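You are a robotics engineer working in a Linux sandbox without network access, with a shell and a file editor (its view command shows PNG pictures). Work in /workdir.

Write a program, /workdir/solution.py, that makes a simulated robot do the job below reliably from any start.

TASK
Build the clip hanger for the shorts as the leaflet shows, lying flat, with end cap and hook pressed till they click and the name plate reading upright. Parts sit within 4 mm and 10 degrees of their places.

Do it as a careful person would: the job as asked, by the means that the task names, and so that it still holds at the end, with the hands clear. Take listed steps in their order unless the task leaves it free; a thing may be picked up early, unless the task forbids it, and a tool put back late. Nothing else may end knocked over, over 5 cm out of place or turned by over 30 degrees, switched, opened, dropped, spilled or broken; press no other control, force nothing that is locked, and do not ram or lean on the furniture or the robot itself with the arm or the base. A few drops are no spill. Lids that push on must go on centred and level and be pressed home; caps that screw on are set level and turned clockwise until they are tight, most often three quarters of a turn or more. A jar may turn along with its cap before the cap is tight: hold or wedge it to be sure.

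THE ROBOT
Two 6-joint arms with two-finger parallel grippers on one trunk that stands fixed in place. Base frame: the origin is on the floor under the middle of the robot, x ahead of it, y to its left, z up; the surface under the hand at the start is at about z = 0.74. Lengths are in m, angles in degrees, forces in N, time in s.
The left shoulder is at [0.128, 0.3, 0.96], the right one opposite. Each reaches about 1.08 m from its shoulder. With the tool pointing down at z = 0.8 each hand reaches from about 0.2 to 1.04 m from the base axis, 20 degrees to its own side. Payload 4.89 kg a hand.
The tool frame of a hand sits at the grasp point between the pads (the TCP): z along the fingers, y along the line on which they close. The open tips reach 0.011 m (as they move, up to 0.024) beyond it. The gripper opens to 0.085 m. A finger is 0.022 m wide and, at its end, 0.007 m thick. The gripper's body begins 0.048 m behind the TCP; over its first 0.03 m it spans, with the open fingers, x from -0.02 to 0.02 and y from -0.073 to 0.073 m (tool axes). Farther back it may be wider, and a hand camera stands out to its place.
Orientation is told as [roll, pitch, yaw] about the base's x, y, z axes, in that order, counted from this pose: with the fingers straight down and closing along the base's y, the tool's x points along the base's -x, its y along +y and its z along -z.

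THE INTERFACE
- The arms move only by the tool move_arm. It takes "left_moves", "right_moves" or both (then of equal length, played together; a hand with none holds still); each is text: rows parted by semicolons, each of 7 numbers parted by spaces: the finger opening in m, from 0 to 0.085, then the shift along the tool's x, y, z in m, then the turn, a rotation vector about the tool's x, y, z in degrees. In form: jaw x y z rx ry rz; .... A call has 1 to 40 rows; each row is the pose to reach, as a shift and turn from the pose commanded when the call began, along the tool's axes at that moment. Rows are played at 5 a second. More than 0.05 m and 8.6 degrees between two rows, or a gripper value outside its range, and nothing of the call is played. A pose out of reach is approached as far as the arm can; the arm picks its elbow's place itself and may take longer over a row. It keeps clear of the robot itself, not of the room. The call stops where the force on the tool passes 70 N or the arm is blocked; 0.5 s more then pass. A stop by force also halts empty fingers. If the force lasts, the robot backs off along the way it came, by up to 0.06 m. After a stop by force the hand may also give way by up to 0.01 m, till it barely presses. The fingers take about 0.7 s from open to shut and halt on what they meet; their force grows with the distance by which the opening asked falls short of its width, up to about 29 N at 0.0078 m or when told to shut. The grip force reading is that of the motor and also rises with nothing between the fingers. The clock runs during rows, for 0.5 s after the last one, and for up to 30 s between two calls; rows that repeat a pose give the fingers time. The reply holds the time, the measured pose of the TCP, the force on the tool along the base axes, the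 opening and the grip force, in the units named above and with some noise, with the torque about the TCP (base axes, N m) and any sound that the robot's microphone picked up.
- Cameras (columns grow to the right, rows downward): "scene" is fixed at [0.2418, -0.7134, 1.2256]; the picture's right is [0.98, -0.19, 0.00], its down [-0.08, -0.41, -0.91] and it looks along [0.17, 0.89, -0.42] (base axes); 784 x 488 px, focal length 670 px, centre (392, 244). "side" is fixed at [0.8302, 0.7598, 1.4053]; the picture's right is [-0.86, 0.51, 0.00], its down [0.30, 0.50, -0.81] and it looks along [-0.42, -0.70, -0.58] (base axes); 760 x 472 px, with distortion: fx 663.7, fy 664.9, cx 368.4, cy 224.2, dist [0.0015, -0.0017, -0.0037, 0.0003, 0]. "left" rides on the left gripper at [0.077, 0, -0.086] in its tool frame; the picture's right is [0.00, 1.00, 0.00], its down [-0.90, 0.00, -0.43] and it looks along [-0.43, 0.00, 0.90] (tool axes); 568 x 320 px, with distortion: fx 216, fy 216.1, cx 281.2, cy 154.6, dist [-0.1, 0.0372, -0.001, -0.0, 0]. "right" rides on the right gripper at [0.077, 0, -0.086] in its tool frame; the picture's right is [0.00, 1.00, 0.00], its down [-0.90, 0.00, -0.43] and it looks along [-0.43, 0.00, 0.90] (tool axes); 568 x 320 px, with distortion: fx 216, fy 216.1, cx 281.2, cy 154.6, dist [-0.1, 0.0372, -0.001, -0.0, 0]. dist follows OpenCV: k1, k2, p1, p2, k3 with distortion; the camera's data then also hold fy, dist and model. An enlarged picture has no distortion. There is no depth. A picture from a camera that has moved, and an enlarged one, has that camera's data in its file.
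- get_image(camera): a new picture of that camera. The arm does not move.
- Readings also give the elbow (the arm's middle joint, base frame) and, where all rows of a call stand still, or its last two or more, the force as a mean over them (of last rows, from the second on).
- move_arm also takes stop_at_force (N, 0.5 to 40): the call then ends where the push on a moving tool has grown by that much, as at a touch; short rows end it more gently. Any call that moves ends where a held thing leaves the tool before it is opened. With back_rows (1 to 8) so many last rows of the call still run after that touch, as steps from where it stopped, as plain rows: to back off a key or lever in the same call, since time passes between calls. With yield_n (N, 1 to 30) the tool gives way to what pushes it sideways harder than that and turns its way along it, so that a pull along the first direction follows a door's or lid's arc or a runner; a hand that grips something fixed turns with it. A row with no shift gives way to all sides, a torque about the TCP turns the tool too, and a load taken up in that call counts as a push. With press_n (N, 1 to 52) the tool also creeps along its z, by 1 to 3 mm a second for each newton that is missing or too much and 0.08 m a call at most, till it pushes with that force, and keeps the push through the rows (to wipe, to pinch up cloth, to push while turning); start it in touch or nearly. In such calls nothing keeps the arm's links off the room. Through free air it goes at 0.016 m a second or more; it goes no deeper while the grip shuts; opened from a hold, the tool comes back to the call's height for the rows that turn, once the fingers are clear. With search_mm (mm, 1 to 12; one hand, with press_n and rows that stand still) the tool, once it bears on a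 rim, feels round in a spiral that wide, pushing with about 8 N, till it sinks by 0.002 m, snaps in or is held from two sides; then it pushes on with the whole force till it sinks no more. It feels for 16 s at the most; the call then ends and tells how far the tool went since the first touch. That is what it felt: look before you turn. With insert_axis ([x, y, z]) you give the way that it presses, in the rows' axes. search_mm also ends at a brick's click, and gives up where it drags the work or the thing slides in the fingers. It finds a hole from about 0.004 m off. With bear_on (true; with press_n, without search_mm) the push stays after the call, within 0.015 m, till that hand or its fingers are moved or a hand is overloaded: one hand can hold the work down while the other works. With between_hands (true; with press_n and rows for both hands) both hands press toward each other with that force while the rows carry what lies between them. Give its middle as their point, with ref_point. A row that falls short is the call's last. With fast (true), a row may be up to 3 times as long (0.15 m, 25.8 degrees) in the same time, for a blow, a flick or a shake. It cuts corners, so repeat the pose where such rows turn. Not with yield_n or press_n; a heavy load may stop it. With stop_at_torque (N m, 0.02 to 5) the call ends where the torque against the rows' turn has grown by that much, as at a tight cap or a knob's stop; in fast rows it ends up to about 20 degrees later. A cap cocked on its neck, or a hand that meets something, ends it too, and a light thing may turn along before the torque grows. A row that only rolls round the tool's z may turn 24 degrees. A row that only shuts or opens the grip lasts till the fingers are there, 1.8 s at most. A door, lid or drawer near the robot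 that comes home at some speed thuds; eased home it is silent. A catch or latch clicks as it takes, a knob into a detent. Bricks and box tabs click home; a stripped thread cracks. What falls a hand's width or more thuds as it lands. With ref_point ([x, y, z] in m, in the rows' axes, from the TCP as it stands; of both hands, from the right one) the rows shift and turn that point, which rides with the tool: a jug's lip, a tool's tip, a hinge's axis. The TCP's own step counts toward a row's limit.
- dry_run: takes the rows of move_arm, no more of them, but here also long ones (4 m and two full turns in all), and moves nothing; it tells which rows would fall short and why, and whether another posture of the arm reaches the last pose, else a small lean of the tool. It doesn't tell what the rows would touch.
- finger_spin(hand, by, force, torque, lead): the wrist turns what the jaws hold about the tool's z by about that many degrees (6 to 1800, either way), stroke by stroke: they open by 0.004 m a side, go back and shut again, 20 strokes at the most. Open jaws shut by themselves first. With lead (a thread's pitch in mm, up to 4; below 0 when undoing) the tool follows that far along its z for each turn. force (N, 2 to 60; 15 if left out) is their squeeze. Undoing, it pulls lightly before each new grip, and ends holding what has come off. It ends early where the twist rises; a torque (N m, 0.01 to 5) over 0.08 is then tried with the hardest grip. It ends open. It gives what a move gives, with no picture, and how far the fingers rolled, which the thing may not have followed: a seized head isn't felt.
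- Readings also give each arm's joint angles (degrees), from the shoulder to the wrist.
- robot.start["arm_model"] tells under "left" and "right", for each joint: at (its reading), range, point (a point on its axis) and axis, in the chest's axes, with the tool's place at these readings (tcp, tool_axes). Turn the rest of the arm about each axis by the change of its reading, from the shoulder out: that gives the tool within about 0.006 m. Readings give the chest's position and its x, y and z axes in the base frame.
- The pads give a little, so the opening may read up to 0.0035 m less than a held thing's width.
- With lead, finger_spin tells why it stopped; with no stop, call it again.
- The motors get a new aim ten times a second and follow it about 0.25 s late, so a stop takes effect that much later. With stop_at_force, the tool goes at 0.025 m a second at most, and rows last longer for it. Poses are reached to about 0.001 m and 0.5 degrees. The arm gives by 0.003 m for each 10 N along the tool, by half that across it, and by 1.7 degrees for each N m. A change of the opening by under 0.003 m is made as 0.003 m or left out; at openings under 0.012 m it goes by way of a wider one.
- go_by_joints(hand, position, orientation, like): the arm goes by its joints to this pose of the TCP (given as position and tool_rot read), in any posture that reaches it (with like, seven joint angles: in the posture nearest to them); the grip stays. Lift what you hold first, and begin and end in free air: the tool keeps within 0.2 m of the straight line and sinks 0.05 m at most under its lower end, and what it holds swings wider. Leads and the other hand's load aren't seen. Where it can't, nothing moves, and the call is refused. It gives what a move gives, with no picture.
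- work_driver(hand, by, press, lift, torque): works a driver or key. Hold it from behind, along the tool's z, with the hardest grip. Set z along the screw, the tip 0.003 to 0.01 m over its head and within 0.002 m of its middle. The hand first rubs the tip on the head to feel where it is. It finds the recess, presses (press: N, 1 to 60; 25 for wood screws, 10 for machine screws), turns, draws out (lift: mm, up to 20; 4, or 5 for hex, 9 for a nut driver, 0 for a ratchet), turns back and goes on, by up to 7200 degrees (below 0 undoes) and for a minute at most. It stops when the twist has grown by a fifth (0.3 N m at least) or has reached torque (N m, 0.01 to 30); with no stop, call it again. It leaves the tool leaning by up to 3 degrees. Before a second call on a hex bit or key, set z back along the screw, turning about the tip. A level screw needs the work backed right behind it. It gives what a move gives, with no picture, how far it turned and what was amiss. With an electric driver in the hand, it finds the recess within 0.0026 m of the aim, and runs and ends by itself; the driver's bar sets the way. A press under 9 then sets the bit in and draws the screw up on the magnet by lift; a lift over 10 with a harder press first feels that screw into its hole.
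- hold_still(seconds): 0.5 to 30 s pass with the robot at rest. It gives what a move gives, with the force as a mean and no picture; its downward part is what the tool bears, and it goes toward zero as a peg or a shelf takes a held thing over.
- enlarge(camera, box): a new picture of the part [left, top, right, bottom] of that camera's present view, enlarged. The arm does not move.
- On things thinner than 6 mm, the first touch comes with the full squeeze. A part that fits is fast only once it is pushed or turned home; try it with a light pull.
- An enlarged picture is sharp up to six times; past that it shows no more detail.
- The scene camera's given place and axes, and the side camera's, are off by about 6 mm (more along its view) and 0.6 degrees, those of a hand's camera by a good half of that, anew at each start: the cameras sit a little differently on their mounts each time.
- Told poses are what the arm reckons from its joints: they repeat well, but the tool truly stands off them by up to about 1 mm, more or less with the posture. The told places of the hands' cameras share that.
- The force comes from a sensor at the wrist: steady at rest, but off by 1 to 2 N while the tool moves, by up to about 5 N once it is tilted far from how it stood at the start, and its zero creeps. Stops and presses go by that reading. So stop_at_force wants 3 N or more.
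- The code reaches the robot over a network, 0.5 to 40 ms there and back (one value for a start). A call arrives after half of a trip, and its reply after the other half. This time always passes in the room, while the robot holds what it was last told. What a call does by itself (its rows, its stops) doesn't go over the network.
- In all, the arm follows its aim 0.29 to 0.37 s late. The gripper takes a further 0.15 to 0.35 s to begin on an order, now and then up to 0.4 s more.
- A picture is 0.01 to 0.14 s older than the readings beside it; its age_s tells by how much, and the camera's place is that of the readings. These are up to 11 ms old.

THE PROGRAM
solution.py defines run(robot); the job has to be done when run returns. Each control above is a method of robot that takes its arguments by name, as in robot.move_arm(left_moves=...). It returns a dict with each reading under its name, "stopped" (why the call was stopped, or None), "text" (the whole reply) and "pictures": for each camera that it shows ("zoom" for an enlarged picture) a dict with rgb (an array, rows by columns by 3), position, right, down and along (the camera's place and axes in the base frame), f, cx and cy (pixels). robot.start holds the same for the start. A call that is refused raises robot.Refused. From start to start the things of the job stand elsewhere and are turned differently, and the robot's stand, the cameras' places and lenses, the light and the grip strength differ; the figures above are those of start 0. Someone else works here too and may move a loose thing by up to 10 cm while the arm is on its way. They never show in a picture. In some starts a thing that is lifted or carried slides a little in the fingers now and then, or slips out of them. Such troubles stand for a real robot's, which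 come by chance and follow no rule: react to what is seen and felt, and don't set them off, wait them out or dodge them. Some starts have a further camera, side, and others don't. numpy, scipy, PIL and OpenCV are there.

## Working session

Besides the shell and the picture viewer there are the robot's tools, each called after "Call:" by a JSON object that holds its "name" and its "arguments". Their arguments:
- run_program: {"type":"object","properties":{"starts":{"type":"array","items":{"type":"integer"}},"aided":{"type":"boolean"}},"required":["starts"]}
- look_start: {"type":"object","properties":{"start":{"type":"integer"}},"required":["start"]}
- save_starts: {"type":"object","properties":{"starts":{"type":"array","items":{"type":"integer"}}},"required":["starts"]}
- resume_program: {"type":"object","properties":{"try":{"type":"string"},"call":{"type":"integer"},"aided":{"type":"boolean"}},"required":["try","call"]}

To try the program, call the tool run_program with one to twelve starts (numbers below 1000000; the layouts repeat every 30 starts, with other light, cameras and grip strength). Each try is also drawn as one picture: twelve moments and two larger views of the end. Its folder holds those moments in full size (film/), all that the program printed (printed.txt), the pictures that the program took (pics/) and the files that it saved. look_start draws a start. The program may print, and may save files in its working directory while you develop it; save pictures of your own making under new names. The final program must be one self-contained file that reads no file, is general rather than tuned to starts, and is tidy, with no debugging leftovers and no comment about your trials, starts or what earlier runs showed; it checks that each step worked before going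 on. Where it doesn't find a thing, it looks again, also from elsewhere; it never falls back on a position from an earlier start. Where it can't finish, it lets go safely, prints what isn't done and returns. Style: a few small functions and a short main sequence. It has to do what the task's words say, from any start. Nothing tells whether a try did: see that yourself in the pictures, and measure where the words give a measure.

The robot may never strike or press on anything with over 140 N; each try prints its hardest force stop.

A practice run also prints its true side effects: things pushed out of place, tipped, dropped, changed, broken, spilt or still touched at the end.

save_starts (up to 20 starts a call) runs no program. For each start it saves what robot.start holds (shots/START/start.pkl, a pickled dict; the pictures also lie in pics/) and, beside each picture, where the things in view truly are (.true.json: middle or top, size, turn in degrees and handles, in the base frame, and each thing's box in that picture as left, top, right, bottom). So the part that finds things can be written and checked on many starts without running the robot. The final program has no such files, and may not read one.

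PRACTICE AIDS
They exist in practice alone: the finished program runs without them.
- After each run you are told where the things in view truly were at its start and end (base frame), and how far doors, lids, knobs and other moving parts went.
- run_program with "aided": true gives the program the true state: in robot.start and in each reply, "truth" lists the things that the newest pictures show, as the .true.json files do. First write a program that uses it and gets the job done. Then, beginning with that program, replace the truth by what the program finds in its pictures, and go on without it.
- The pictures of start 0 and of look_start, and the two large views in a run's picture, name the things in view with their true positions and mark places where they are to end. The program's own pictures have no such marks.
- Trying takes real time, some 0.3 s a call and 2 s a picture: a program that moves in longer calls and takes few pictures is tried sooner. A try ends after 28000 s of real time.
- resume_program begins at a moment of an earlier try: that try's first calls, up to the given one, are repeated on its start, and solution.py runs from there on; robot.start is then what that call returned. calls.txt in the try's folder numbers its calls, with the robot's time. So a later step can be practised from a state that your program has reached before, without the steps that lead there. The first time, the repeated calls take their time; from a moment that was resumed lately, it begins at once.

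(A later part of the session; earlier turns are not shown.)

Call:
{"name": "run_program", "arguments": {"starts": [416,393,443,184,247,307,1040,391,418,218,345,337], "aided": true}}

```text
start 416: the program ran to its end; ended at 745 s after 746 calls; force stops 0; side effects: none; picture: runs/057_start416/film.png
truly, at the start (base frame, m): waistband clip middle [0.6, 0.282, 0.754], turned 99.0 degrees; waistband clip middle [0.377, -0.333, 0.754], turned 141.0 degrees; non-slip sleeve middle [0.317, 0.01, 0.754], turned 179.0 degrees; hanger rod middle [0.262, -0.04, 0.759], turned -180.0 degrees; size cube middle [0.41, -0.26, 0.754], turned -90.0 degrees; name plate middle [0.275, -0.272, 0.752], turned -75.0 degrees; rod end cap middle [0.322, 0.23, 0.753], turned 90.0 degrees; swivel hook middle [0.534, 0.22, 0.756], turned -90.0 degrees; wooden hanger frame middle [0.44, -0.02, 0.754], turned -90.0 degrees; green project board middle [0.432, -0.02, 0.75], turned -90.0 degrees; clip hanger leaflet middle [0.773, -0.022, 0.873], turned -87.0 degrees
truly, at the end (base frame, m): waistband clip middle [0.388, 0.1, 0.754], turned -90.0 degrees; waistband clip middle [0.386, -0.144, 0.754], turned -90.0 degrees; non-slip sleeve middle [0.397, -0.022, 0.754], turned -8.0 degrees; hanger rod middle [0.398, -0.024, 0.753], turned 180.0 degrees; size cube middle [0.496, -0.022, 0.754], turned 90.0 degrees; name plate middle [0.459, -0.022, 0.763], turned -90.0 degrees; rod end cap middle [0.399, 0.142, 0.753], turned 0.0 degrees; swivel hook middle [0.529, -0.022, 0.754], turned -90.0 degrees
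placed right clip [ 435. -419.  747. -100.]
placed cube [ 502. -449.  747.   85.]
placed left clip [462. 423. 747. -92.]
placed end cap [538. 410. 746. -90.]
The hanger is built.
real 1327 moves 283 pics 75

start 393: the program ran to its end; ended at 838 s after 464 calls; force stops 0; side effects: none; picture: runs/057_start393/film.png
truly, at the start (base frame, m): waistband clip middle [0.65, 0.167, 0.754], turned -15.0 degrees; waistband clip middle [0.513, -0.199, 0.754], turned -33.0 degrees; non-slip sleeve middle [0.367, 0.06, 0.754], turned -176.0 degrees; hanger rod middle [0.312, 0.01, 0.759], turned -180.0 degrees; size cube middle [0.46, -0.21, 0.754], turned -90.0 degrees; name plate middle [0.507, -0.305, 0.752], turned 16.0 degrees; rod end cap middle [0.372, 0.28, 0.753], turned 90.0 degrees; swivel hook middle [0.584, 0.27, 0.756], turned -90.0 degrees; clip hanger leaflet middle [0.825, 0.029, 0.873], turned -94.0 degrees; wooden hanger frame middle [0.49, 0.03, 0.754], turned -90.0 degrees; green project board middle [0.482, 0.03, 0.75], turned -90.0 degrees
truly, at the end (base frame, m): waistband clip middle [0.438, 0.15, 0.754], turned -90.0 degrees; waistband clip middle [0.439, -0.094, 0.754], turned -90.0 degrees; non-slip sleeve middle [0.448, 0.028, 0.754], turned -8.0 degrees; hanger rod middle [0.449, 0.025, 0.753], turned -180.0 degrees; size cube middle [0.548, 0.028, 0.754], turned 90.0 degrees; name plate middle [0.51, 0.028, 0.763], turned -90.0 degrees; rod end cap middle [0.448, 0.191, 0.753], turned 177.0 degrees; swivel hook middle [0.58, 0.028, 0.754], turned -90.0 degrees
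placed name plate [ 522. -405.  745. -152.]
placed right clip [ 421. -391.  747.  -90.]
placed cube [ 604. -429.  747.  -89.]
placed left clip [428. 443. 746.  21.]
placed end cap [556. 478. 745. -98.]
Looking again: the right hand did not get where it should: stopped in row 8 (right hand): the force on the tool changed by as much as was asked; the commanded pose now lies on the row's line, as far along as the tool got
The hanger is built.
real 1322 moves 322 pics 87

start 443: the program ran to its end; ended at 745 s after 427 calls; force stops 0; side effects: none; picture: runs/057_start443/film.png
truly, at the start (base frame, m): waistband clip middle [0.333, 0.257, 0.754], turned 4.0 degrees; waistband clip middle [0.644, -0.238, 0.754], turned -68.0 degrees; non-slip sleeve middle [0.367, -0.04, 0.754], turned 176.0 degrees; hanger rod middle [0.312, -0.09, 0.759], turned -180.0 degrees; size cube middle [0.46, -0.31, 0.754], turned -90.0 degrees; name plate middle [0.337, -0.398, 0.752], turned 20.0 degrees; rod end cap middle [0.372, 0.18, 0.753], turned 90.0 degrees; swivel hook middle [0.584, 0.17, 0.756], turned -90.0 degrees; wooden hanger frame middle [0.49, -0.07, 0.754], turned -90.0 degrees; green project board middle [0.482, -0.07, 0.75], turned -90.0 degrees; clip hanger leaflet middle [0.819, -0.076, 0.873], turned -93.0 degrees
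truly, at the end (base frame, m): waistband clip middle [0.438, 0.051, 0.754], turned -90.0 degrees; waistband clip middle [0.438, -0.194, 0.754], turned -90.0 degrees; non-slip sleeve middle [0.448, -0.071, 0.754], turned -8.0 degrees; hanger rod middle [0.449, -0.074, 0.753], turned -180.0 degrees; size cube middle [0.548, -0.072, 0.754], turned 90.0 degrees; name plate middle [0.51, -0.071, 0.763], turned -90.0 degrees; rod end cap middle [0.449, 0.092, 0.753], turned 180.0 degrees; swivel hook middle [0.58, -0.072, 0.754], turned -90.0 degrees; blue denim shorts middle [0.517, 0.82, 0.745], its own corners (two of the hem, then the upper outer ends) [[0.755, 1.136, 0.753], [0.754, 0.504, 0.748], [0.276, 0.622, 0.747], [0.276, 1.015, 0.757]], the middle of its top edge [0.275, 0.82, 0.744], 100% lying open
placed name plate [ 525. -539.  746.  150.]
placed right clip [ 436. -497.  748.  -34.]
placed cube [ 542. -469.  748.  -59.]
placed left clip [540. 369. 748. 118.]
placed end cap [449. 367. 746.  40.]
The hanger is built.
real 1220 moves 304 pics 75

start 184: the program ran to its end; ended at 845 s after 457 calls; force stops 0; side effects: none; picture: runs/057_start184/film.png
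truly, at the start (base frame, m): waistband clip middle [0.643, 0.261, 0.754], turned 151.0 degrees; waistband clip middle [0.733, -0.199, 0.754], turned -50.0 degrees; non-slip sleeve middle [0.467, -0.04, 0.754], turned 171.0 degrees; hanger rod middle [0.412, -0.089, 0.759], turned -180.0 degrees; size cube middle [0.56, -0.31, 0.754], turned -90.0 degrees; name plate middle [0.693, -0.342, 0.752], turned -120.0 degrees; rod end cap middle [0.472, 0.18, 0.753], turned 90.0 degrees; swivel hook middle [0.684, 0.17, 0.756], turned -90.0 degrees; wooden hanger frame middle [0.59, -0.07, 0.754], turned -90.0 degrees; green project board middle [0.582, -0.07, 0.75], turned -90.0 degrees; clip hanger leaflet middle [0.918, -0.065, 0.873], turned -94.0 degrees
truly, at the end (base frame, m): waistband clip middle [0.538, 0.05, 0.754], turned -90.0 degrees; waistband clip middle [0.538, -0.194, 0.754], turned -90.0 degrees; non-slip sleeve middle [0.548, -0.072, 0.754], turned -7.0 degrees; hanger rod middle [0.548, -0.075, 0.753], turned -180.0 degrees; size cube middle [0.647, -0.072, 0.754], turned -90.0 degrees; name plate middle [0.609, -0.072, 0.763], turned -90.0 degrees; rod end cap middle [0.548, 0.091, 0.753], turned 0.0 degrees; swivel hook middle [0.68, -0.072, 0.754], turned -90.0 degrees
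placed name plate [ 444. -509.  746.  131.]
placed right clip [ 640. -540.  748. -166.]
placed cube [ 574. -466.  748.   58.]
placed left clip [ 614.  354.  748. -157.]
placed end cap [522. 377. 747.  64.]
Looking again: the name plate is not where it was
Looking again: the name plate is not where it was
The hanger is built.
real 1323 moves 311 pics 91

start 247: the program ran to its end; ended at 1004 s after 855 calls; force stops 0; side effects: none; picture: runs/057_start247/film.png
truly, at the start (base frame, m): waistband clip middle [0.54, 0.152, 0.754], turned 136.0 degrees; waistband clip middle [0.269, -0.271, 0.754], turned -5.0 degrees; non-slip sleeve middle [0.317, 0.06, 0.754], turned -177.0 degrees; hanger rod middle [0.262, 0.011, 0.759], turned -180.0 degrees; size cube middle [0.41, -0.21, 0.754], turned -90.0 degrees; name plate middle [0.352, -0.168, 0.752], turned 95.0 degrees; rod end cap middle [0.322, 0.28, 0.753], turned 90.0 degrees; swivel hook middle [0.534, 0.27, 0.756], turned -90.0 degrees; clip hanger leaflet middle [0.767, 0.038, 0.873], turned -90.0 degrees; wooden hanger frame middle [0.44, 0.03, 0.754], turned -90.0 degrees; green project board middle [0.432, 0.03, 0.75], turned -90.0 degrees
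truly, at the end (base frame, m): waistband clip middle [0.389, 0.144, 0.754], turned -90.0 degrees; waistband clip middle [0.388, -0.1, 0.754], turned -90.0 degrees; non-slip sleeve middle [0.399, 0.022, 0.754], turned -8.0 degrees; hanger rod middle [0.399, 0.019, 0.753], turned -180.0 degrees; size cube middle [0.498, 0.022, 0.754], turned -90.0 degrees; name plate middle [0.461, 0.022, 0.763], turned -90.0 degrees; rod end cap middle [0.4, 0.185, 0.753], turned 0.0 degrees; swivel hook middle [0.531, 0.022, 0.754], turned -90.0 degrees
placed name plate [ 571. -433.  746.  134.]
placed cube [ 477. -398.  748.  -40.]
placed left clip [475. 503. 747. -29.]
harness end cap the left hand lost its load
Looking again: the right hand lost its load
Looking again: the part did not click
Looking again: the left hand lost its load
Looking again: the right hand lost its load
The hanger is built.
real 1780 moves 391 pics 110

start 307: the program ran to its end; ended at 744 s after 584 calls; force stops 0; side effects: none; picture: runs/057_start307/film.png
truly, at the start (base frame, m): waistband clip middle [0.54, 0.152, 0.754], turned 136.0 degrees; waistband clip middle [0.269, -0.271, 0.754], turned -5.0 degrees; non-slip sleeve middle [0.317, 0.06, 0.754], turned -177.0 degrees; hanger rod middle [0.262, 0.01, 0.759], turned -180.0 degrees; size cube middle [0.41, -0.21, 0.754], turned -90.0 degrees; name plate middle [0.352, -0.168, 0.752], turned 95.0 degrees; rod end cap middle [0.322, 0.28, 0.753], turned 90.0 degrees; swivel hook middle [0.534, 0.27, 0.756], turned -90.0 degrees; clip hanger leaflet middle [0.767, 0.038, 0.873], turned -90.0 degrees; wooden hanger frame middle [0.44, 0.03, 0.754], turned -90.0 degrees; green project board middle [0.432,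 0.03, 0.75], turned -90.0 degrees
truly, at the end (base frame, m): waistband clip middle [0.387, 0.151, 0.754], turned -90.0 degrees; waistband clip middle [0.388, -0.093, 0.754], turned -90.0 degrees; non-slip sleeve middle [0.397, 0.029, 0.754], turned -5.0 degrees; hanger rod middle [0.398, 0.026, 0.753], turned -179.0 degrees; size cube middle [0.497, 0.03, 0.754], turned -90.0 degrees; name plate middle [0.459, 0.03, 0.763], turned -89.0 degrees; rod end cap middle [0.397, 0.192, 0.753], turned 3.0 degrees; swivel hook middle [0.529, 0.03, 0.754], turned -90.0 degrees
placed name plate [ 507. -384.  747. -126.]
placed cube [ 418. -432.  749.  -43.]
placed left clip [514. 479. 748. -40.]
placed end cap [413. 449. 747. 132.]
The hanger is built.
real 1253 moves 286 pics 73

start 1040: the program ran to its end; ended at 775 s after 414 calls; force stops 0; side effects: none; picture: runs/057_start1040/film.png
truly, at the start (base frame, m): waistband clip middle [0.668, 0.329, 0.748], turned 58.0 degrees; waistband clip middle [0.757, -0.333, 0.754], turned -21.0 degrees; non-slip sleeve middle [0.467, -0.04, 0.754], turned -173.0 degrees; hanger rod middle [0.412, -0.09, 0.759], turned -180.0 degrees; size cube middle [0.56, -0.31, 0.754], turned -90.0 degrees; name plate middle [0.522, -0.426, 0.749], turned -123.0 degrees; rod end cap middle [0.472, 0.18, 0.753], turned 90.0 degrees; swivel hook middle [0.684, 0.17, 0.756], turned -90.0 degrees; wooden hanger frame middle [0.59, -0.07, 0.754], turned -90.0 degrees; green project board middle [0.582, -0.07, 0.75], turned -90.0 degrees; clip hanger leaflet middle [0.917, -0.081, 0.873], turned -95.0 degrees
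truly, at the end (base frame, m): waistband clip middle [0.538, 0.05, 0.754], turned -90.0 degrees; waistband clip middle [0.538, -0.194, 0.754], turned -90.0 degrees; non-slip sleeve middle [0.548, -0.072, 0.754], turned -8.0 degrees; hanger rod middle [0.549, -0.075, 0.753], turned -180.0 degrees; size cube middle [0.648, -0.072, 0.754], turned -90.0 degrees; name plate middle [0.611, -0.073, 0.763], turned -90.0 degrees; rod end cap middle [0.549, 0.091, 0.753], turned 180.0 degrees; swivel hook middle [0.68, -0.073, 0.754], turned -90.0 degrees
placed name plate [ 474. -504.  748.   75.]
placed right clip [ 594. -522.  750.  144.]
placed cube [ 638. -468.  750.   -9.]
harness left clip the left hand lost its load
placed end cap [ 545.  387.  747. -108.]
The hanger is built.
real 1218 moves 289 pics 75

start 391: the program ran to its end; ended at 932 s after 497 calls; force stops 0; side effects: none; picture: runs/057_start391/film.png
truly, at the start (base frame, m): waistband clip middle [0.433, 0.311, 0.754], turned -167.0 degrees; waistband clip middle [0.389, -0.377, 0.752], turned -42.0 degrees; non-slip sleeve middle [0.367, 0.01, 0.754], turned 176.0 degrees; hanger rod middle [0.312, -0.039, 0.759], turned -180.0 degrees; size cube middle [0.46, -0.26, 0.754], turned -90.0 degrees; name plate middle [0.539, -0.333, 0.752], turned 133.0 degrees; rod end cap middle [0.372, 0.23, 0.753], turned 90.0 degrees; swivel hook middle [0.584, 0.22, 0.756], turned -90.0 degrees; wooden hanger frame middle [0.49, -0.02, 0.754], turned -90.0 degrees; green project board middle [0.482, -0.02, 0.75], turned -90.0 degrees; clip hanger leaflet middle [0.815, 0.003, 0.873], turned -89.0 degrees
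truly, at the end (base frame, m): waistband clip middle [0.437, 0.099, 0.754], turned -90.0 degrees; waistband clip middle [0.438, -0.145, 0.754], turned -90.0 degrees; non-slip sleeve middle [0.447, -0.023, 0.754], turned -8.0 degrees; hanger rod middle [0.448, -0.026, 0.753], turned -179.0 degrees; size cube middle [0.547, -0.023, 0.754], turned 90.0 degrees; name plate middle [0.509, -0.024, 0.763], turned -89.0 degrees; rod end cap middle [0.447, 0.14, 0.753], turned 9.0 degrees; swivel hook middle [0.579, -0.023, 0.754], turned -90.0 degrees
placed name plate [ 588. -414.  746.  162.]
placed right clip [ 505. -477.  748. -121.]
placed cube [ 433. -431.  748. -110.]
placed left clip [ 423.  453.  746. -118.]
placed end cap [550. 424. 745. 155.]
Looking again: the right hand lost its load
Looking again: the left hand lost its load
The hanger is built.
real 1544 moves 344 pics 92

start 418: the program ran to its end; ended at 1078 s after 828 calls; force stops 0; side effects: none; picture: runs/057_start418/film.png
truly, at the start (base frame, m): waistband clip middle [0.516, 0.206, 0.754], turned -130.0 degrees; waistband clip middle [0.256, -0.422, 0.754], turned 138.0 degrees; non-slip sleeve middle [0.317, -0.09, 0.754], turned 177.0 degrees; hanger rod middle [0.262, -0.139, 0.759], turned -180.0 degrees; size cube middle [0.41, -0.36, 0.754], turned -90.0 degrees; name plate middle [0.318, -0.244, 0.752], turned -13.0 degrees; rod end cap middle [0.322, 0.13, 0.753], turned 90.0 degrees; swivel hook middle [0.534, 0.12, 0.756], turned -90.0 degrees; clip hanger leaflet middle [0.759, -0.079, 0.873], turned -90.0 degrees
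truly, at the end (base frame, m): waistband clip middle [0.392, -0.002, 0.754], turned -91.0 degrees; waistband clip middle [0.386, -0.247, 0.754], turned -91.0 degrees; non-slip sleeve middle [0.399, -0.125, 0.754], turned -9.0 degrees; hanger rod middle [0.399, -0.128, 0.753], turned 179.0 degrees; size cube middle [0.498, -0.127, 0.754], turned -91.0 degrees; name plate middle [0.461, -0.127, 0.763], turned -91.0 degrees; rod end cap middle [0.403, 0.038, 0.753], turned -1.0 degrees; swivel hook middle [0.531, -0.128, 0.754], turned -91.0 degrees; blue denim shorts middle [0.466, 0.77, 0.745], its own corners (two of the hem, then the upper outer ends) [[0.704, 1.087, 0.753], [0.704, 0.454, 0.748], [0.226, 0.572, 0.747], [0.226, 0.965, 0.757]], the middle of its top edge [0.225, 0.771, 0.744], 100% lying open
placed name plate [ 531. -526.  745. -118.]
placed cube [ 595. -590.  747.   -3.]
placed left clip [ 536.  351.  748. -149.]
placed end cap [415. 311. 747.  81.]
Looking again: the right hand lost its load
Looking again: the left hand lost its load
Looking again: the frame had been pushed askew
Looking again: the right hand lost its load
The hanger is built.
real 1867 moves 425 pics 115

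start 218: the program ran to its end; ended at 759 s after 414 calls; force stops 0; side effects: none; picture: runs/057_start218/film.png
truly, at the start (base frame, m): waistband clip middle [0.321, 0.245, 0.754], turned 78.0 degrees; waistband clip middle [0.518, -0.263, 0.754], turned 106.0 degrees; non-slip sleeve middle [0.367, 0.06, 0.754], turned -179.0 degrees; hanger rod middle [0.312, 0.01, 0.759], turned -180.0 degrees; size cube middle [0.46, -0.21, 0.754], turned -90.0 degrees; name plate middle [0.643, -0.174, 0.752], turned 15.0 degrees; rod end cap middle [0.372, 0.28, 0.753], turned 90.0 degrees; swivel hook middle [0.584, 0.27, 0.756], turned -90.0 degrees; clip hanger leaflet middle [0.813, 0.061, 0.873], turned -89.0 degrees; wooden hanger frame middle [0.49, 0.03, 0.754], turned -90.0 degrees; green project board middle [0.482, 0.03, 0.75], turned -90.0 degrees
truly, at the end (base frame, m): waistband clip middle [0.438, 0.151, 0.754], turned -90.0 degrees; waistband clip middle [0.437, -0.094, 0.754], turned -90.0 degrees; non-slip sleeve middle [0.448, 0.028, 0.754], turned -9.0 degrees; hanger rod middle [0.448, 0.026, 0.753], turned -180.0 degrees; size cube middle [0.547, 0.028, 0.754], turned 90.0 degrees; name plate middle [0.51, 0.029, 0.763], turned -90.0 degrees; rod end cap middle [0.449, 0.192, 0.753], turned 0.0 degrees; swivel hook middle [0.58, 0.028, 0.754], turned -90.0 degrees
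placed name plate [ 467. -382.  746.  -76.]
placed right clip [ 579. -407.  748.    8.]
placed cube [ 410. -418.  748.  174.]
placed left clip [ 426.  473.  747. -100.]
placed end cap [541. 458. 746. 118.]
The hanger is built.
real 1209 moves 294 pics 74

start 345: the program ran to its end; ended at 843 s after 455 calls; force stops 0; side effects: none; picture: runs/057_start345/film.png
truly, at the start (base frame, m): waistband clip middle [0.777, 0.271, 0.754], turned 175.0 degrees; waistband clip middle [0.666, -0.352, 0.754], turned -76.0 degrees; non-slip sleeve middle [0.567, -0.04, 0.754], turned 180.0 degrees; hanger rod middle [0.512, -0.089, 0.759], turned -180.0 degrees; size cube middle [0.66, -0.31, 0.754], turned -90.0 degrees; name plate middle [0.593, -0.352, 0.752], turned 132.0 degrees; rod end cap middle [0.572, 0.18, 0.753], turned 90.0 degrees; swivel hook middle [0.784, 0.17, 0.756], turned -90.0 degrees; wooden hanger frame middle [0.69, -0.07, 0.754], turned -90.0 degrees; green project board middle [0.682, -0.07, 0.75], turned -90.0 degrees
truly, at the end (base frame, m): waistband clip middle [0.638, 0.05, 0.754], turned -90.0 degrees; waistband clip middle [0.638, -0.195, 0.754], turned -90.0 degrees; non-slip sleeve middle [0.648, -0.073, 0.754], turned -6.0 degrees; hanger rod middle [0.649, -0.075, 0.753], turned -180.0 degrees; size cube middle [0.747, -0.072, 0.754], turned -90.0 degrees; name plate middle [0.711, -0.071, 0.763], turned -90.0 degrees; rod end cap middle [0.649, 0.091, 0.753], turned 180.0 degrees; swivel hook middle [0.78, -0.072, 0.754], turned -90.0 degrees
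placed name plate [ 620. -530.  746.  161.]
placed right clip [ 713. -508.  748.  104.]
placed cube [ 538. -529.  748.   77.]
placed left clip [552. 345. 748. -54.]
placed end cap [ 641.  365.  747. -127.]
Looking again: the left hand lost its load
The hanger is built.
real 1344 moves 316 pics 83

start 337: the program ran to its end; ended at 720 s after 635 calls; force stops 0; side effects: none; picture: runs/057_start337/film.png
truly, at the start (base frame, m): waistband clip middle [0.54, 0.152, 0.754], turned 136.0 degrees; waistband clip middle [0.269, -0.271, 0.754], turned -5.0 degrees; non-slip sleeve middle [0.317, 0.06, 0.754], turned -177.0 degrees; hanger rod middle [0.262, 0.01, 0.759], turned -180.0 degrees; size cube middle [0.41, -0.21, 0.754], turned -90.0 degrees; name plate middle [0.352, -0.168, 0.752], turned 95.0 degrees; rod end cap middle [0.322, 0.28, 0.753], turned 90.0 degrees; swivel hook middle [0.534, 0.27, 0.756], turned -90.0 degrees; clip hanger leaflet middle [0.767, 0.038, 0.873], turned -90.0 degrees; wooden hanger frame middle [0.44, 0.03, 0.754], turned -90.0 degrees; green project board middle [0.432, 0.03, 0.75], turned -90.0 degrees
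truly, at the end (base frame, m): waistband clip middle [0.388, 0.151, 0.754], turned -90.0 degrees; waistband clip middle [0.388, -0.094, 0.754], turned -90.0 degrees; non-slip sleeve middle [0.398, 0.028, 0.754], turned -8.0 degrees; hanger rod middle [0.399, 0.025, 0.753], turned -180.0 degrees; size cube middle [0.497, 0.028, 0.754], turned 90.0 degrees; name plate middle [0.46, 0.027, 0.763], turned -90.0 degrees; rod end cap middle [0.399, 0.191, 0.753], turned 180.0 degrees; swivel hook middle [0.53, 0.027, 0.754], turned -90.0 degrees
placed name plate [ 437. -387.  746.  -61.]
placed cube [ 539. -391.  748. -114.]
placed left clip [ 410.  482.  747. -170.]
placed end cap [513. 426. 746.  20.]
The hanger is built.
real 1223 moves 286 pics 74
```

```bash
cd /workdir; for r in 393 184; do echo == $r; grep -n -B7 -A3 "Looking again" runs/057_start$r/debug.txt | cut -c1-230; done; echo == 247; grep -n -B42 -A3 "did not click" runs/057_start247/debug.txt | cut -c1-200; echo == 418;  grep -n -B25 -A3 "askew" runs/057_start418/debug.txt | cut -c1-200; grep -h AUDIT runs/057*/debug.txt | cut -c1-250
```

```text
== 393
139-press_hook hook t=626/553
140-  find frame (left) pic 65 sc 0.95 ag 1.00 [489.2  27.5 752.    0.2  -0.   -0. ] 0.94 | true [490.  27. 754.] yaw -90.0 tilt 90 z [746. 762.] | seat err 
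141-  find cube (left) pic 66 sc 0.97 ag 1.00 [549.1  27.3 752.   90.2   0.    0. ] 1.00 | true [550.  27. 754.] yaw 90.0 tilt 90 z [746. 762.] | seat err [ 0.3 -0.5 -0. ]
142-  find hook (left) pic 68 sc 0.87 ag 1.00 [582.9 269.6 754.    0.2   0.   -0. ] 0.86 [582.8 269.6 754.7   0.1   0.4   0.2] 0.87 | true [585. 270. 756.] yaw -90.0 tilt 90 z [751. 761.] | seat err 
143-      t649 left [575.1 269.6 749.5   0.2   4.   -0. ] err [-0.23  0.21  0.62 -0.03  0.1   0.2 ] F [-0.6 -0.2  0. ] T [ 0.02 -0.1   0.02] w 21.1  
144-      t651 left [575.1 269.6 749.5   0.2   4.   -0. ] err [-0.16  0.31 -0.38 -0.03  0.1   0.2 ] F [-0.2  0.  -0.1] T [-0.02 -0.03  0.01] w 4.8  
145-      t661 right [483.2  27.5 750.8   0.2 -35.   -0. ] err [-0.43 -0.05  0.93 -0.12 -0.    0.01] F [-0.5 -0.8  0.8] T [ 0.08 -0.04  0.07] w 35.2  stopped in row 8 (right hand): the force on the tool changed by as muc
146:Looking again: the right hand did not get where it should: stopped in row 8 (right hand): the force on the tool changed by as much as was asked; the commanded pose now lies on the row's line, as far along as the tool got
147-      t672 left [575.  269.7 757.4   0.2   4.    0.1] err [ 0.27  0.03 -0.45 -0.02 -0.33 -0.06] F [-0.7 -0.6 -0.7] T [ 0.07 -0.11  0.01] w 4.8  
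148-      t673 left [575.  269.7 748.9   0.2   4.    0.1] err [ 0.12  0.23  0.24 -0.02 -0.33 -0.06] F [-0.6 -0.2 -0.7] T [ 0.02 -0.11  0.01] w 4.8  
149-survey  t=666/679
== 184
153-      t691 left [661.5 -72.3 749.8  -0.1   4.    0. ] err [ 4.96  0.95  1.43  0.22 -0.7  -0.12] F [17.3 -0.9 -2.8] T [ 0.13 -0.08  0.  ] w 4.9  
154-      t692 left [659.5 -72.3 749.8  -0.1   4.    0. ] err [ 6.21  0.75  1.92  0.22 -0.9  -0.12] F [19.5 -0.3 -2.5] T [ 0.12 -0.18  0.  ] w 4.9  
155-      t693 left [657.5 -72.3 749.8  -0.1   4.    0. ] err [ 6.69  0.85  2.05  0.32 -1.1  -0.12] F [21.9 -1.2 -3.8] T [ 0.18 -0.21  0.01] w 4.9 snap 
156-      t696 left [669.5 -72.3 749.8  -0.1   4.    0. ] err [ 0.17  0.3   0.31  0.12 -0.1  -0.01] F [ 1.8 -0.7 -2.1] T [ 0.15 -0.16 -0.03] w 4.9  
157-set_in name plate t=701/698
158-  find frame (right) pic 68 sc 0.90 ag 1.00 [588.5 -72.2 753.6   0.1  -0.    0. ] 0.86 | true [589. -72. 754.] yaw -90.0 tilt 90 z [746. 762.] | seat err 
159-  find name plate (right) pic 69 sc 0.00 ag 0.10 TIPPED [382.  -63.2 745.6  93.8   0.    0. ] 0.00 | true [ 445. -509.  746.] yaw 131.0 tilt 0 z [740. 752.] | seat err 
160:Looking again: the name plate is not where it was
161-survey  t=715/705
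162-   survey frame 0.79 [590.  -76.   -1.6]
163-   survey name plate 0.00 [ 355.2 -581.7   -9.1]
164-   survey name plate -0.36 [362.9 -54.7 170.9]
165-  find frame (right) pic 76 sc 0.88 ag 1.00 [588.5 -72.1 753.6   0.1  -0.    0. ] 0.87 | true [589. -72. 754.] yaw -90.0 tilt 90 z [746. 762.] | seat err 
166-set_in name plate t=745/728
167-  find frame (right) pic 77 sc 0.89 ag 1.00 [588.4 -72.3 753.6   0.1  -0.    0. ] 0.85 | true [589. -72. 754.] yaw -90.0 tilt 90 z [746. 762.] | seat err 
168-  find name plate (right) pic 78 sc 0.00 ag 0.10 TIPPED [ 334.7 -584.7  745.6  116.2    0.     0. ] 0.00 | true [ 445. -509.  746.] yaw 131.0 tilt 0 z [740. 752.] | seat err 
169:Looking again: the name plate is not where it was
170-survey  t=754/728
171-   survey frame 0.90 [590.  -72.   -0.1]
172-   survey name plate 0.12 [ 447.3 -505.8  125.9]
== 247
105-      t474 right [ 400.5 -141.2  749.9   90.1    0.    -0. ] err [-0.03  0.06 -0.9   0.1  -0.   -0.1 ] F [-0.2  0.  -2.2] T [-0.07 -0.06  0.01] w 5.6  
106-      t480 right [ 400.7 -257.1  748.2   90.1    0.    -0. ] err [ 0.24  0.14 -0.3   0.1   0.2   0.1 ] F [-0.4  0.1  0.8] T [-0.02 -0.03  0.01] w 24.1  
107-      t482 right [ 400.7 -257.1  748.2   90.1    0.    -0. ] err [ 0.14  0.24 -0.2   0.1   0.2   0.1 ] F [-0.4  0.1  1.1] T [-0.02 -0.02  0.02] w 14.1  
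108-      t488 right [ 400.5 -140.1  749.4   90.1    0.    -0. ] err [ 0.02 -0.62 -0.4  -0.2  -0.    0.2 ] F [-0.3  0.1 -0.8] T [-0.16  0.03  0.16] w 14.1  
109-      t490 right [ 400.5 -134.1  749.4   90.1    0.    -0. ] err [-1.02 -0.23 -0.   -0.3   0.1   0.2 ] F [ 0.9 -3.3 -0.4] T [-0.13  0.02  0.05] w 14.1  
110-  shortfall pic 59 0 true 0.3798172589495197
111-press_cap end cap t=497/494
112-  find frame (left) pic 60 sc 0.93 ag 1.00 [440.2  30.9 752.9   0.1  -0.   -0. ] 0.95 | true [440.  30. 754.] yaw -90.0 tilt 90 z [746. 762.] | seat err 
113-  find end cap (left) pic 61 sc 0.62 ag 0.70 [305.5 402.  745.7 -18.8   0.   -0. ] 0.84 | true [305. 402. 747.] yaw 172.0 tilt 90 z [740. 753.] | seat err 
114-lay_aside end cap t=500/506
115-  find end cap (left) pic 62 sc 0.75 ag 0.72 [305.8 402.1 745.7 -18.9  -0.   -0. ] 0.84 | true [305. 402. 747.] yaw 172.0 tilt 90 z [740. 753.] | seat err 
116-      t514 left [305.8 402.1 746.9 -18.9  35.   -0. ] err [ 0.13 -0.24  0.07  0.01 -0.1   0.09] F [-0.5  0.  -0.3] T [-0.02  0.    0.  ] w 25.5  
117-      t516 left [305.8 402.1 746.9 -18.9  35.   -0. ] err [ 0.07 -0.01  0.76  0.01 -0.1   0.09] F [-0.4  0.3  1.5] T [0.01 0.02 0.  ] w 12.9  
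118-      t524 left [508.5 330.  753.    0.   35.    0. ] err [-0.28  0.54  0.65 -0.08  0.3  -0.14] F [-1.   0.8  0.7] T [-0.1  -0.12  0.08] w 12.9  stopped in row 15 (left hand): the force on the too
119-  find end cap (left) pic 63 sc 0.94 ag 0.67 [506.9 330.  751.7   1.2  -0.   -0. ] 0.84 | true [507. 330. 753.] yaw -179.0 tilt 90 z [746. 759.] | seat err 
120-      t533 left [510.9 330.1 746.9   1.2  -0.   -0. ] err [-0.31  0.48 -0.33 -0.13  0.2  -0.1 ] F [-0.3 -0.4  0.2] T [ 0.04 -0.06  0.01] w 25.5  
121-      t534 left [510.9 330.1 746.9   1.2  -0.   -0. ] err [-0.31  0.38 -0.33 -0.13  0.2  -0.1 ] F [-0.4 -0.2 -0.1] T [ 0.02 -0.08  0.01] w 15.5  
122-      t543 right [ 400.6 -162.2  785.7   90.1    0.    -0. ] err [ 0.3   1.18 -0.2  -0.04 -0.    0.1 ] F [ 0.  -0.5  0.5] T [0.1  0.   0.02] w 0.0  
123-      t545 right [ 400.6 -162.2  747.4   90.1    0.    -0. ] err [ 0.6   0.48 -0.13 -0.14 -0.    0.1 ] F [0.1 0.3 0.2] T [-0.05  0.04  0.02] w 0.0  
124-      t547 right [ 400.6 -152.2  747.4   90.1    0.    -0. ] err [ 0.    0.26  0.27 -0.14 -0.    0.1 ] F [ 0.  -0.5  0.4] T [ 0.07 -0.01  0.  ] w 0.0  
125-      t551 left [399.7 214.  747.8  90.1   0.   -0. ] err [-0.2  -0.31 -0.1  -0.04 -0.2  -0.1 ] F [-1.   0.4  0.4] T [-0.06 -0.15  0.01] w 15.5  
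126-      t553 left [399.8 199.  747.8  90.1   0.   -0. ] err [ 7.36 -0.29  0.   -0.04 -0.6  -0.1 ] F [-0.9  1.8 -1.1] T [-0.03 -0.14  0.01] w 15.2  stopped in row 4 (left hand): the force on the tool
127-      t556 left [401.3 199.  747.8  90.1   0.   -0. ] err [ 6.69 -0.26 -0.2  -0.04 -0.2   0.2 ] F [-1.6  2.5 -0.8] T [ 0.07 -0.25  0.  ] w 15.2  stopped in row 3 (left hand): the force on the tool
128-      t559 left [399.8 199.  746.3  90.1   0.   -0. ] err [ 6.27  0.43  0.2  -0.04  0.1  -0.3 ] F [-0.5  0.8 -0.6] T [ 0.09 -0.08  0.01] w 15.2  stopped in row 3 (left hand): the force on the tool
129-      t562 left [399.8 199.  749.3  90.1   0.   -0. ] err [ 5.84 -0.2   0.3   0.06 -0.3   0.1 ] F [-0.8  0.9 -0.4] T [ 0.   -0.13  0.01] w 15.2  stopped in row 3 (left hand): the force on the tool
130-      t566 left [398.3 199.  747.8  90.1   0.   -0. ] err [ 5.37 -0.   -0.1   0.06 -0.6   0.1 ] F [-1.3  0.3 -0.1] T [ 0.05 -0.22  0.  ] w 15.2  stopped in row 3 (left hand): the force on the tool
131-      t569 left [401.3 199.  746.3  90.1   0.   -0. ] err [ 7.22 -0.29  0.3   0.06  0.2  -0.1 ] F [-0.3  0.1 -1. ] T [-0.02 -0.06 -0.01] w 15.2  stopped in row 2 (left hand): the force on the tool
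132-      t572 left [401.3 199.  749.3  90.1   0.   -0. ] err [ 3.82  0.33 -1.    0.06 -0.5   0.4 ] F [-0.7  2.  -0.6] T [-0.12 -0.1   0.  ] w 15.2  stopped in row 4 (left hand): the force on the tool
133-      t575 left [398.3 199.  746.3  90.1   0.   -0. ] err [ 3.42 -0.84  0.3   0.06 -0.5   0.  ] F [-1.   0.4 -0.4] T [ 0.01 -0.17  0.  ] w 15.2  stopped in row 3 (left hand): the force on the tool
134-      t579 left [398.3 199.  749.3  90.1   0.   -0. ] err [ 2.26  0.68  0.1   0.06 -0.1  -0.2 ] F [-1.   0.4 -0.3] T [-0.06 -0.15  0.  ] w 15.2  stopped in row 3 (left hand): the force on the tool
135-      t582 left [402.8 199.  747.8  90.1   0.   -0. ] err [0.82 0.31 0.5  0.06 0.2  0.1 ] F [-1.3  3.2 -0.3] T [-0.01 -0.21  0.  ] w 15.2  
136-      t583 left [402.8 197.  747.8  90.1   0.   -0. ] err [ 1.85  0.31 -0.1   0.16 -0.1   0.1 ] F [-0.1  8.  -0.5] T [ 0.05 -0.04 -0.01] w 15.2  
137-      t584 left [402.8 195.  747.8  90.1   0.   -0. ] err [ 3.09  0.11 -0.4   0.16 -0.2   0.1 ] F [-0.1 10.8 -0.6] T [ 0.03 -0.04  0.  ] w 15.2  
138-      t585 left [402.8 193.  747.8  90.1   0.   -0. ] err [ 3.87 -0.68 -0.4   0.16 -0.4   0.1 ] F [-0.8 13.9 -1.2] T [ 0.24 -0.12 -0.02] w 15.2  
139-      t586 left [402.8 191.  747.8  90.1   0.   -0. ] err [ 5.1  -0.48 -0.1   0.16 -0.7   0.1 ] F [-0.7 17.5 -1.1] T [ 0.31 -0.1  -0.01] w 15.2  
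140-      t588 left [402.8 189.  747.8  90.1   0.   -0. ] err [ 6.44 -0.08 -0.5   0.16 -0.8   0.1 ] F [-0.4 20.3 -0.7] T [ 0.34 -0.08  0.  ] w 15.2  
141-      t589 left [402.8 187.  747.8  90.1   0.   -0. ] err [ 7.18  0.02 -0.2   0.16 -0.9   0.1 ] F [-0.7 23.6 -0.4] T [ 0.36 -0.12 -0.02] w 15.2  
142-      t590 left [402.8 185.  747.8  90.1   0.   -0. ] err [ 5.71 -1.07  0.8   0.16 -0.5   0.1 ] F [ 0.5 20.3  2.9] T [ 0.32 -0.01 -0.05] w 13.7  
143-      t591 left [402.8 183.  747.8  90.1   0.   -0. ] err [ 7.08 -0.87  1.8   0.06 -0.9   0.1 ] F [ 0.  24.4  6. ] T [ 0.41 -0.03 -0.09] w 13.3  
144-      t592 left [402.8 181.  747.8  90.1   0.   -0. ] err [ 8.46 -1.07  2.5   0.06 -1.1   0.1 ] F [-1.  29.4  8.7] T [ 0.36 -0.05 -0.11] w 13.3  
145-      t593 left [402.8 179.  747.8  90.1   0.   -0. ] err [ 9.23 -0.66  2.51  0.06 -1.5   0.1 ] F [ 0.8 33.4  8. ] T [ 0.4  -0.01 -0.08] w 13.3  
146-      t597 left [399.7 214.  747.8  90.1   0.   -0. ] err [-0.33 -0.48  0.3   0.06  0.1   0.2 ] F [-0.6 -0.2 -0.8] T [ 0.02 -0.12 -0.01] w 13.3  
147:Looking again: the part did not click
148-      t609 left [510.8 330.2 754.8   1.2   0.1  -0. ] err [ 0.71 -0.29 -0.23 -0.19  0.04 -0.17] F [-0.2  0.2 -0.4] T [-0.02 -0.04  0.01] w 13.3  
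149-      t610 left [510.8 330.2 746.3   1.2   0.1  -0. ] err [ 0.22 -0.18  0.57 -0.09  0.04 -0.17] F [0.1 0.2 0. ] T [-0.03  0.    0.  ] w 13.3  
150-survey  t=602/616
== 418
99-      t439 left [374.2   3.8 756.3   0.1  -0.   -0. ] err [ 0.15  0.27  6.6  -0.25 -0.2   0.1 ] F [-0.3 -0.5 -0.6] T [ 0.07 -0.03  0.  ] w 22.0  stopped in row 4 (left hand): the force on the tool 
100-      t442 left [371.8   3.  756.3   0.1  -0.   -0. ] err [ 0.15 -0.02  6.1  -0.25 -0.2   0.1 ] F [-0.5 -0.2  0.5] T [-0.02 -0.14 -0.01] w 22.0  stopped in row 3 (left hand): the force on the tool
101-      t445 left [373.4   1.4 756.3   0.1  -0.   -0. ] err [-0.05  0.07  7.1  -0.25 -0.2   0.1 ] F [-0.8 -0.4 -0.5] T [ 0.04 -0.11 -0.01] w 22.0  stopped in row 3 (left hand): the force on the tool
102-      t449 left [373.4   4.6 756.3   0.1  -0.   -0. ] err [ 0.39 -0.33  5.3  -0.15 -0.3   0.1 ] F [-0.4  0.1  0. ] T [ 0.  -0.1  0. ] w 22.0  stopped in row 4 (left hand): the force on the tool ch
103-      t452 left [375.    3.  756.3   0.1  -0.   -0. ] err [ 0.35  0.67  6.   -0.15 -0.2   0.1 ] F [-1.   0.   0.7] T [ 0.02 -0.15  0.  ] w 22.0  stopped in row 3 (left hand): the force on the tool
104-      t455 left [371.8   2.2 756.3   0.1  -0.   -0. ] err [ 0.25 -0.32  6.   -0.15 -0.2   0.1 ] F [-1.  -0.7  0. ] T [ 0.08 -0.2   0.01] w 22.0  stopped in row 3 (left hand): the force on the tool
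105-      t458 left [371.8   3.8 756.3   0.1  -0.   -0. ] err [ 0.39 -0.02  5.9  -0.15 -0.3   0.1 ] F [-0.1 -0.1 -0.6] T [ 0.03 -0.07  0.01] w 22.0  stopped in row 3 (left hand): the force on the tool
106-      t462 left [372.6   1.4 756.3   0.1  -0.   -0. ] err [ 0.25 -0.03  5.9  -0.15 -0.2   0.1 ] F [-0.1  0.1  0.2] T [-0.03 -0.07  0.02] w 22.0  stopped in row 3 (left hand): the force on the tool
107-      t465 left [372.6   4.6 756.3   0.1  -0.   -0. ] err [-0.05  0.07  4.9  -0.15 -0.2   0.1 ] F [-0.2 -0.3 -0.5] T [ 0.02 -0.07  0.01] w 22.0  stopped in row 3 (left hand): the force on the tool
108-      t468 left [374.2   1.4 756.3   0.1  -0.   -0. ] err [-0.05 -0.03  6.1  -0.15 -0.2   0.1 ] F [-0.4 -0.2  0.3] T [ 0.03 -0.1   0.01] w 22.0  stopped in row 3 (left hand): the force on the tool
109-      t471 left [374.2   4.6 756.3   0.1  -0.   -0. ] err [ 0.45 -0.13  5.2  -0.15 -0.2   0.1 ] F [-0.7 -0.6 -0.6] T [ 0.16 -0.13  0.01] w 22.0  stopped in row 3 (left hand): the force on the tool
110-Looking again: the left hand lost its load
111-survey  t=364/477
112-   survey frame 0.81 [ 444.  -160.     4.4]
113-   survey rod 0.81 [ 262.  -137.9   90. ]
114-   survey hook 0.82 [534.1 120.   -0. ]
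115-   survey left clip 0.92 [392.   8.  -0.]
116-   survey left clip 0.00 [426.7 182.5  90.2]
117-   survey name plate 0.32 [ 527.8 -522.  -117. ]
118-   survey end cap 0.85 [398. -42.  -0.]
119-   survey end cap 0.59 [ 414.8  311.4 -135. ]
120-   survey cube 0.89 [ 589.8 -584.1   90. ]
121-  find frame (right) pic 58 sc 0.91 ag 1.00 [ 442.3 -161.1  752.8    4.3   -0.    -0. ] 0.86 | true [ 443. -161.  754.] yaw -86.0 tilt 90 z [746. 762.] | seat err 
122-      t521 right [ 471.2 -158.9  747.8   94.3    0.    -0. ] err [ 0.38 -0.39 -0.3  -0.28 -0.    0.  ] F [-0.1  0.1  0.1] T [-0.02 -0.01  0.  ] w 52.0  
123-      t523 right [ 471.2 -158.9  747.8   94.3    0.    -0. ] err [ 0.   -0.02 -0.2   0.12 -0.    0.1 ] F [0.  0.1 0.6] T [-0.27  0.1  -0.04] w 42.0  
124:Looking again: the frame had been pushed askew
125-survey  t=532/490
126-   survey frame 0.77 [ 442.  -122.    -1.5]
127-   survey rod 0.81 [ 262.  -135.9   90. ]
   AUDIT t742 left [804.3 -74.6 786.    0.   11.    0. ] err [-23.4   0.2   6.6  -0.1  -0.1  -0.2] F [-1.1 -0.4  0.6] T [ 0.07 -0.17  0.01] {'jaw': 85, 'rest': 2} find/look | 't: 741.5\nleft_position: [0.7871, -0.0744, 0.8206]\nleft_tool_rot: [-0.2, 
   AUDIT t840 right [483.4 -23.9 751.1   0.3 -35.   -0. ] err [-0.1 -0.3  0.6  0.   0.3  0. ] F [ 0.5 -0.8  5.6] T [-0.17 -0.06 -0.08] {} press_hook/reach | 't: 840.5\nleft_position: [0.571, -0.0234, 0.8084]\nleft_tool_rot: [-0.1, 4.0, 0.4]\nleft_for
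   AUDIT t703 left [ 492.9 -123.1  830.4    0.    11.     0. ] err [-0.8 -1.1  2.4 -0.1 -0.1 -0.1] F [-1.8 -1.3  0.3] T [ 0.18 -0.27 -0.01] {'jaw': 85, 'rest': 2} find/look | 't: 702.6\nleft_position: [0.4971, -0.1242, 0.8564]\nleft_tool_rot: [-0.1, 
```

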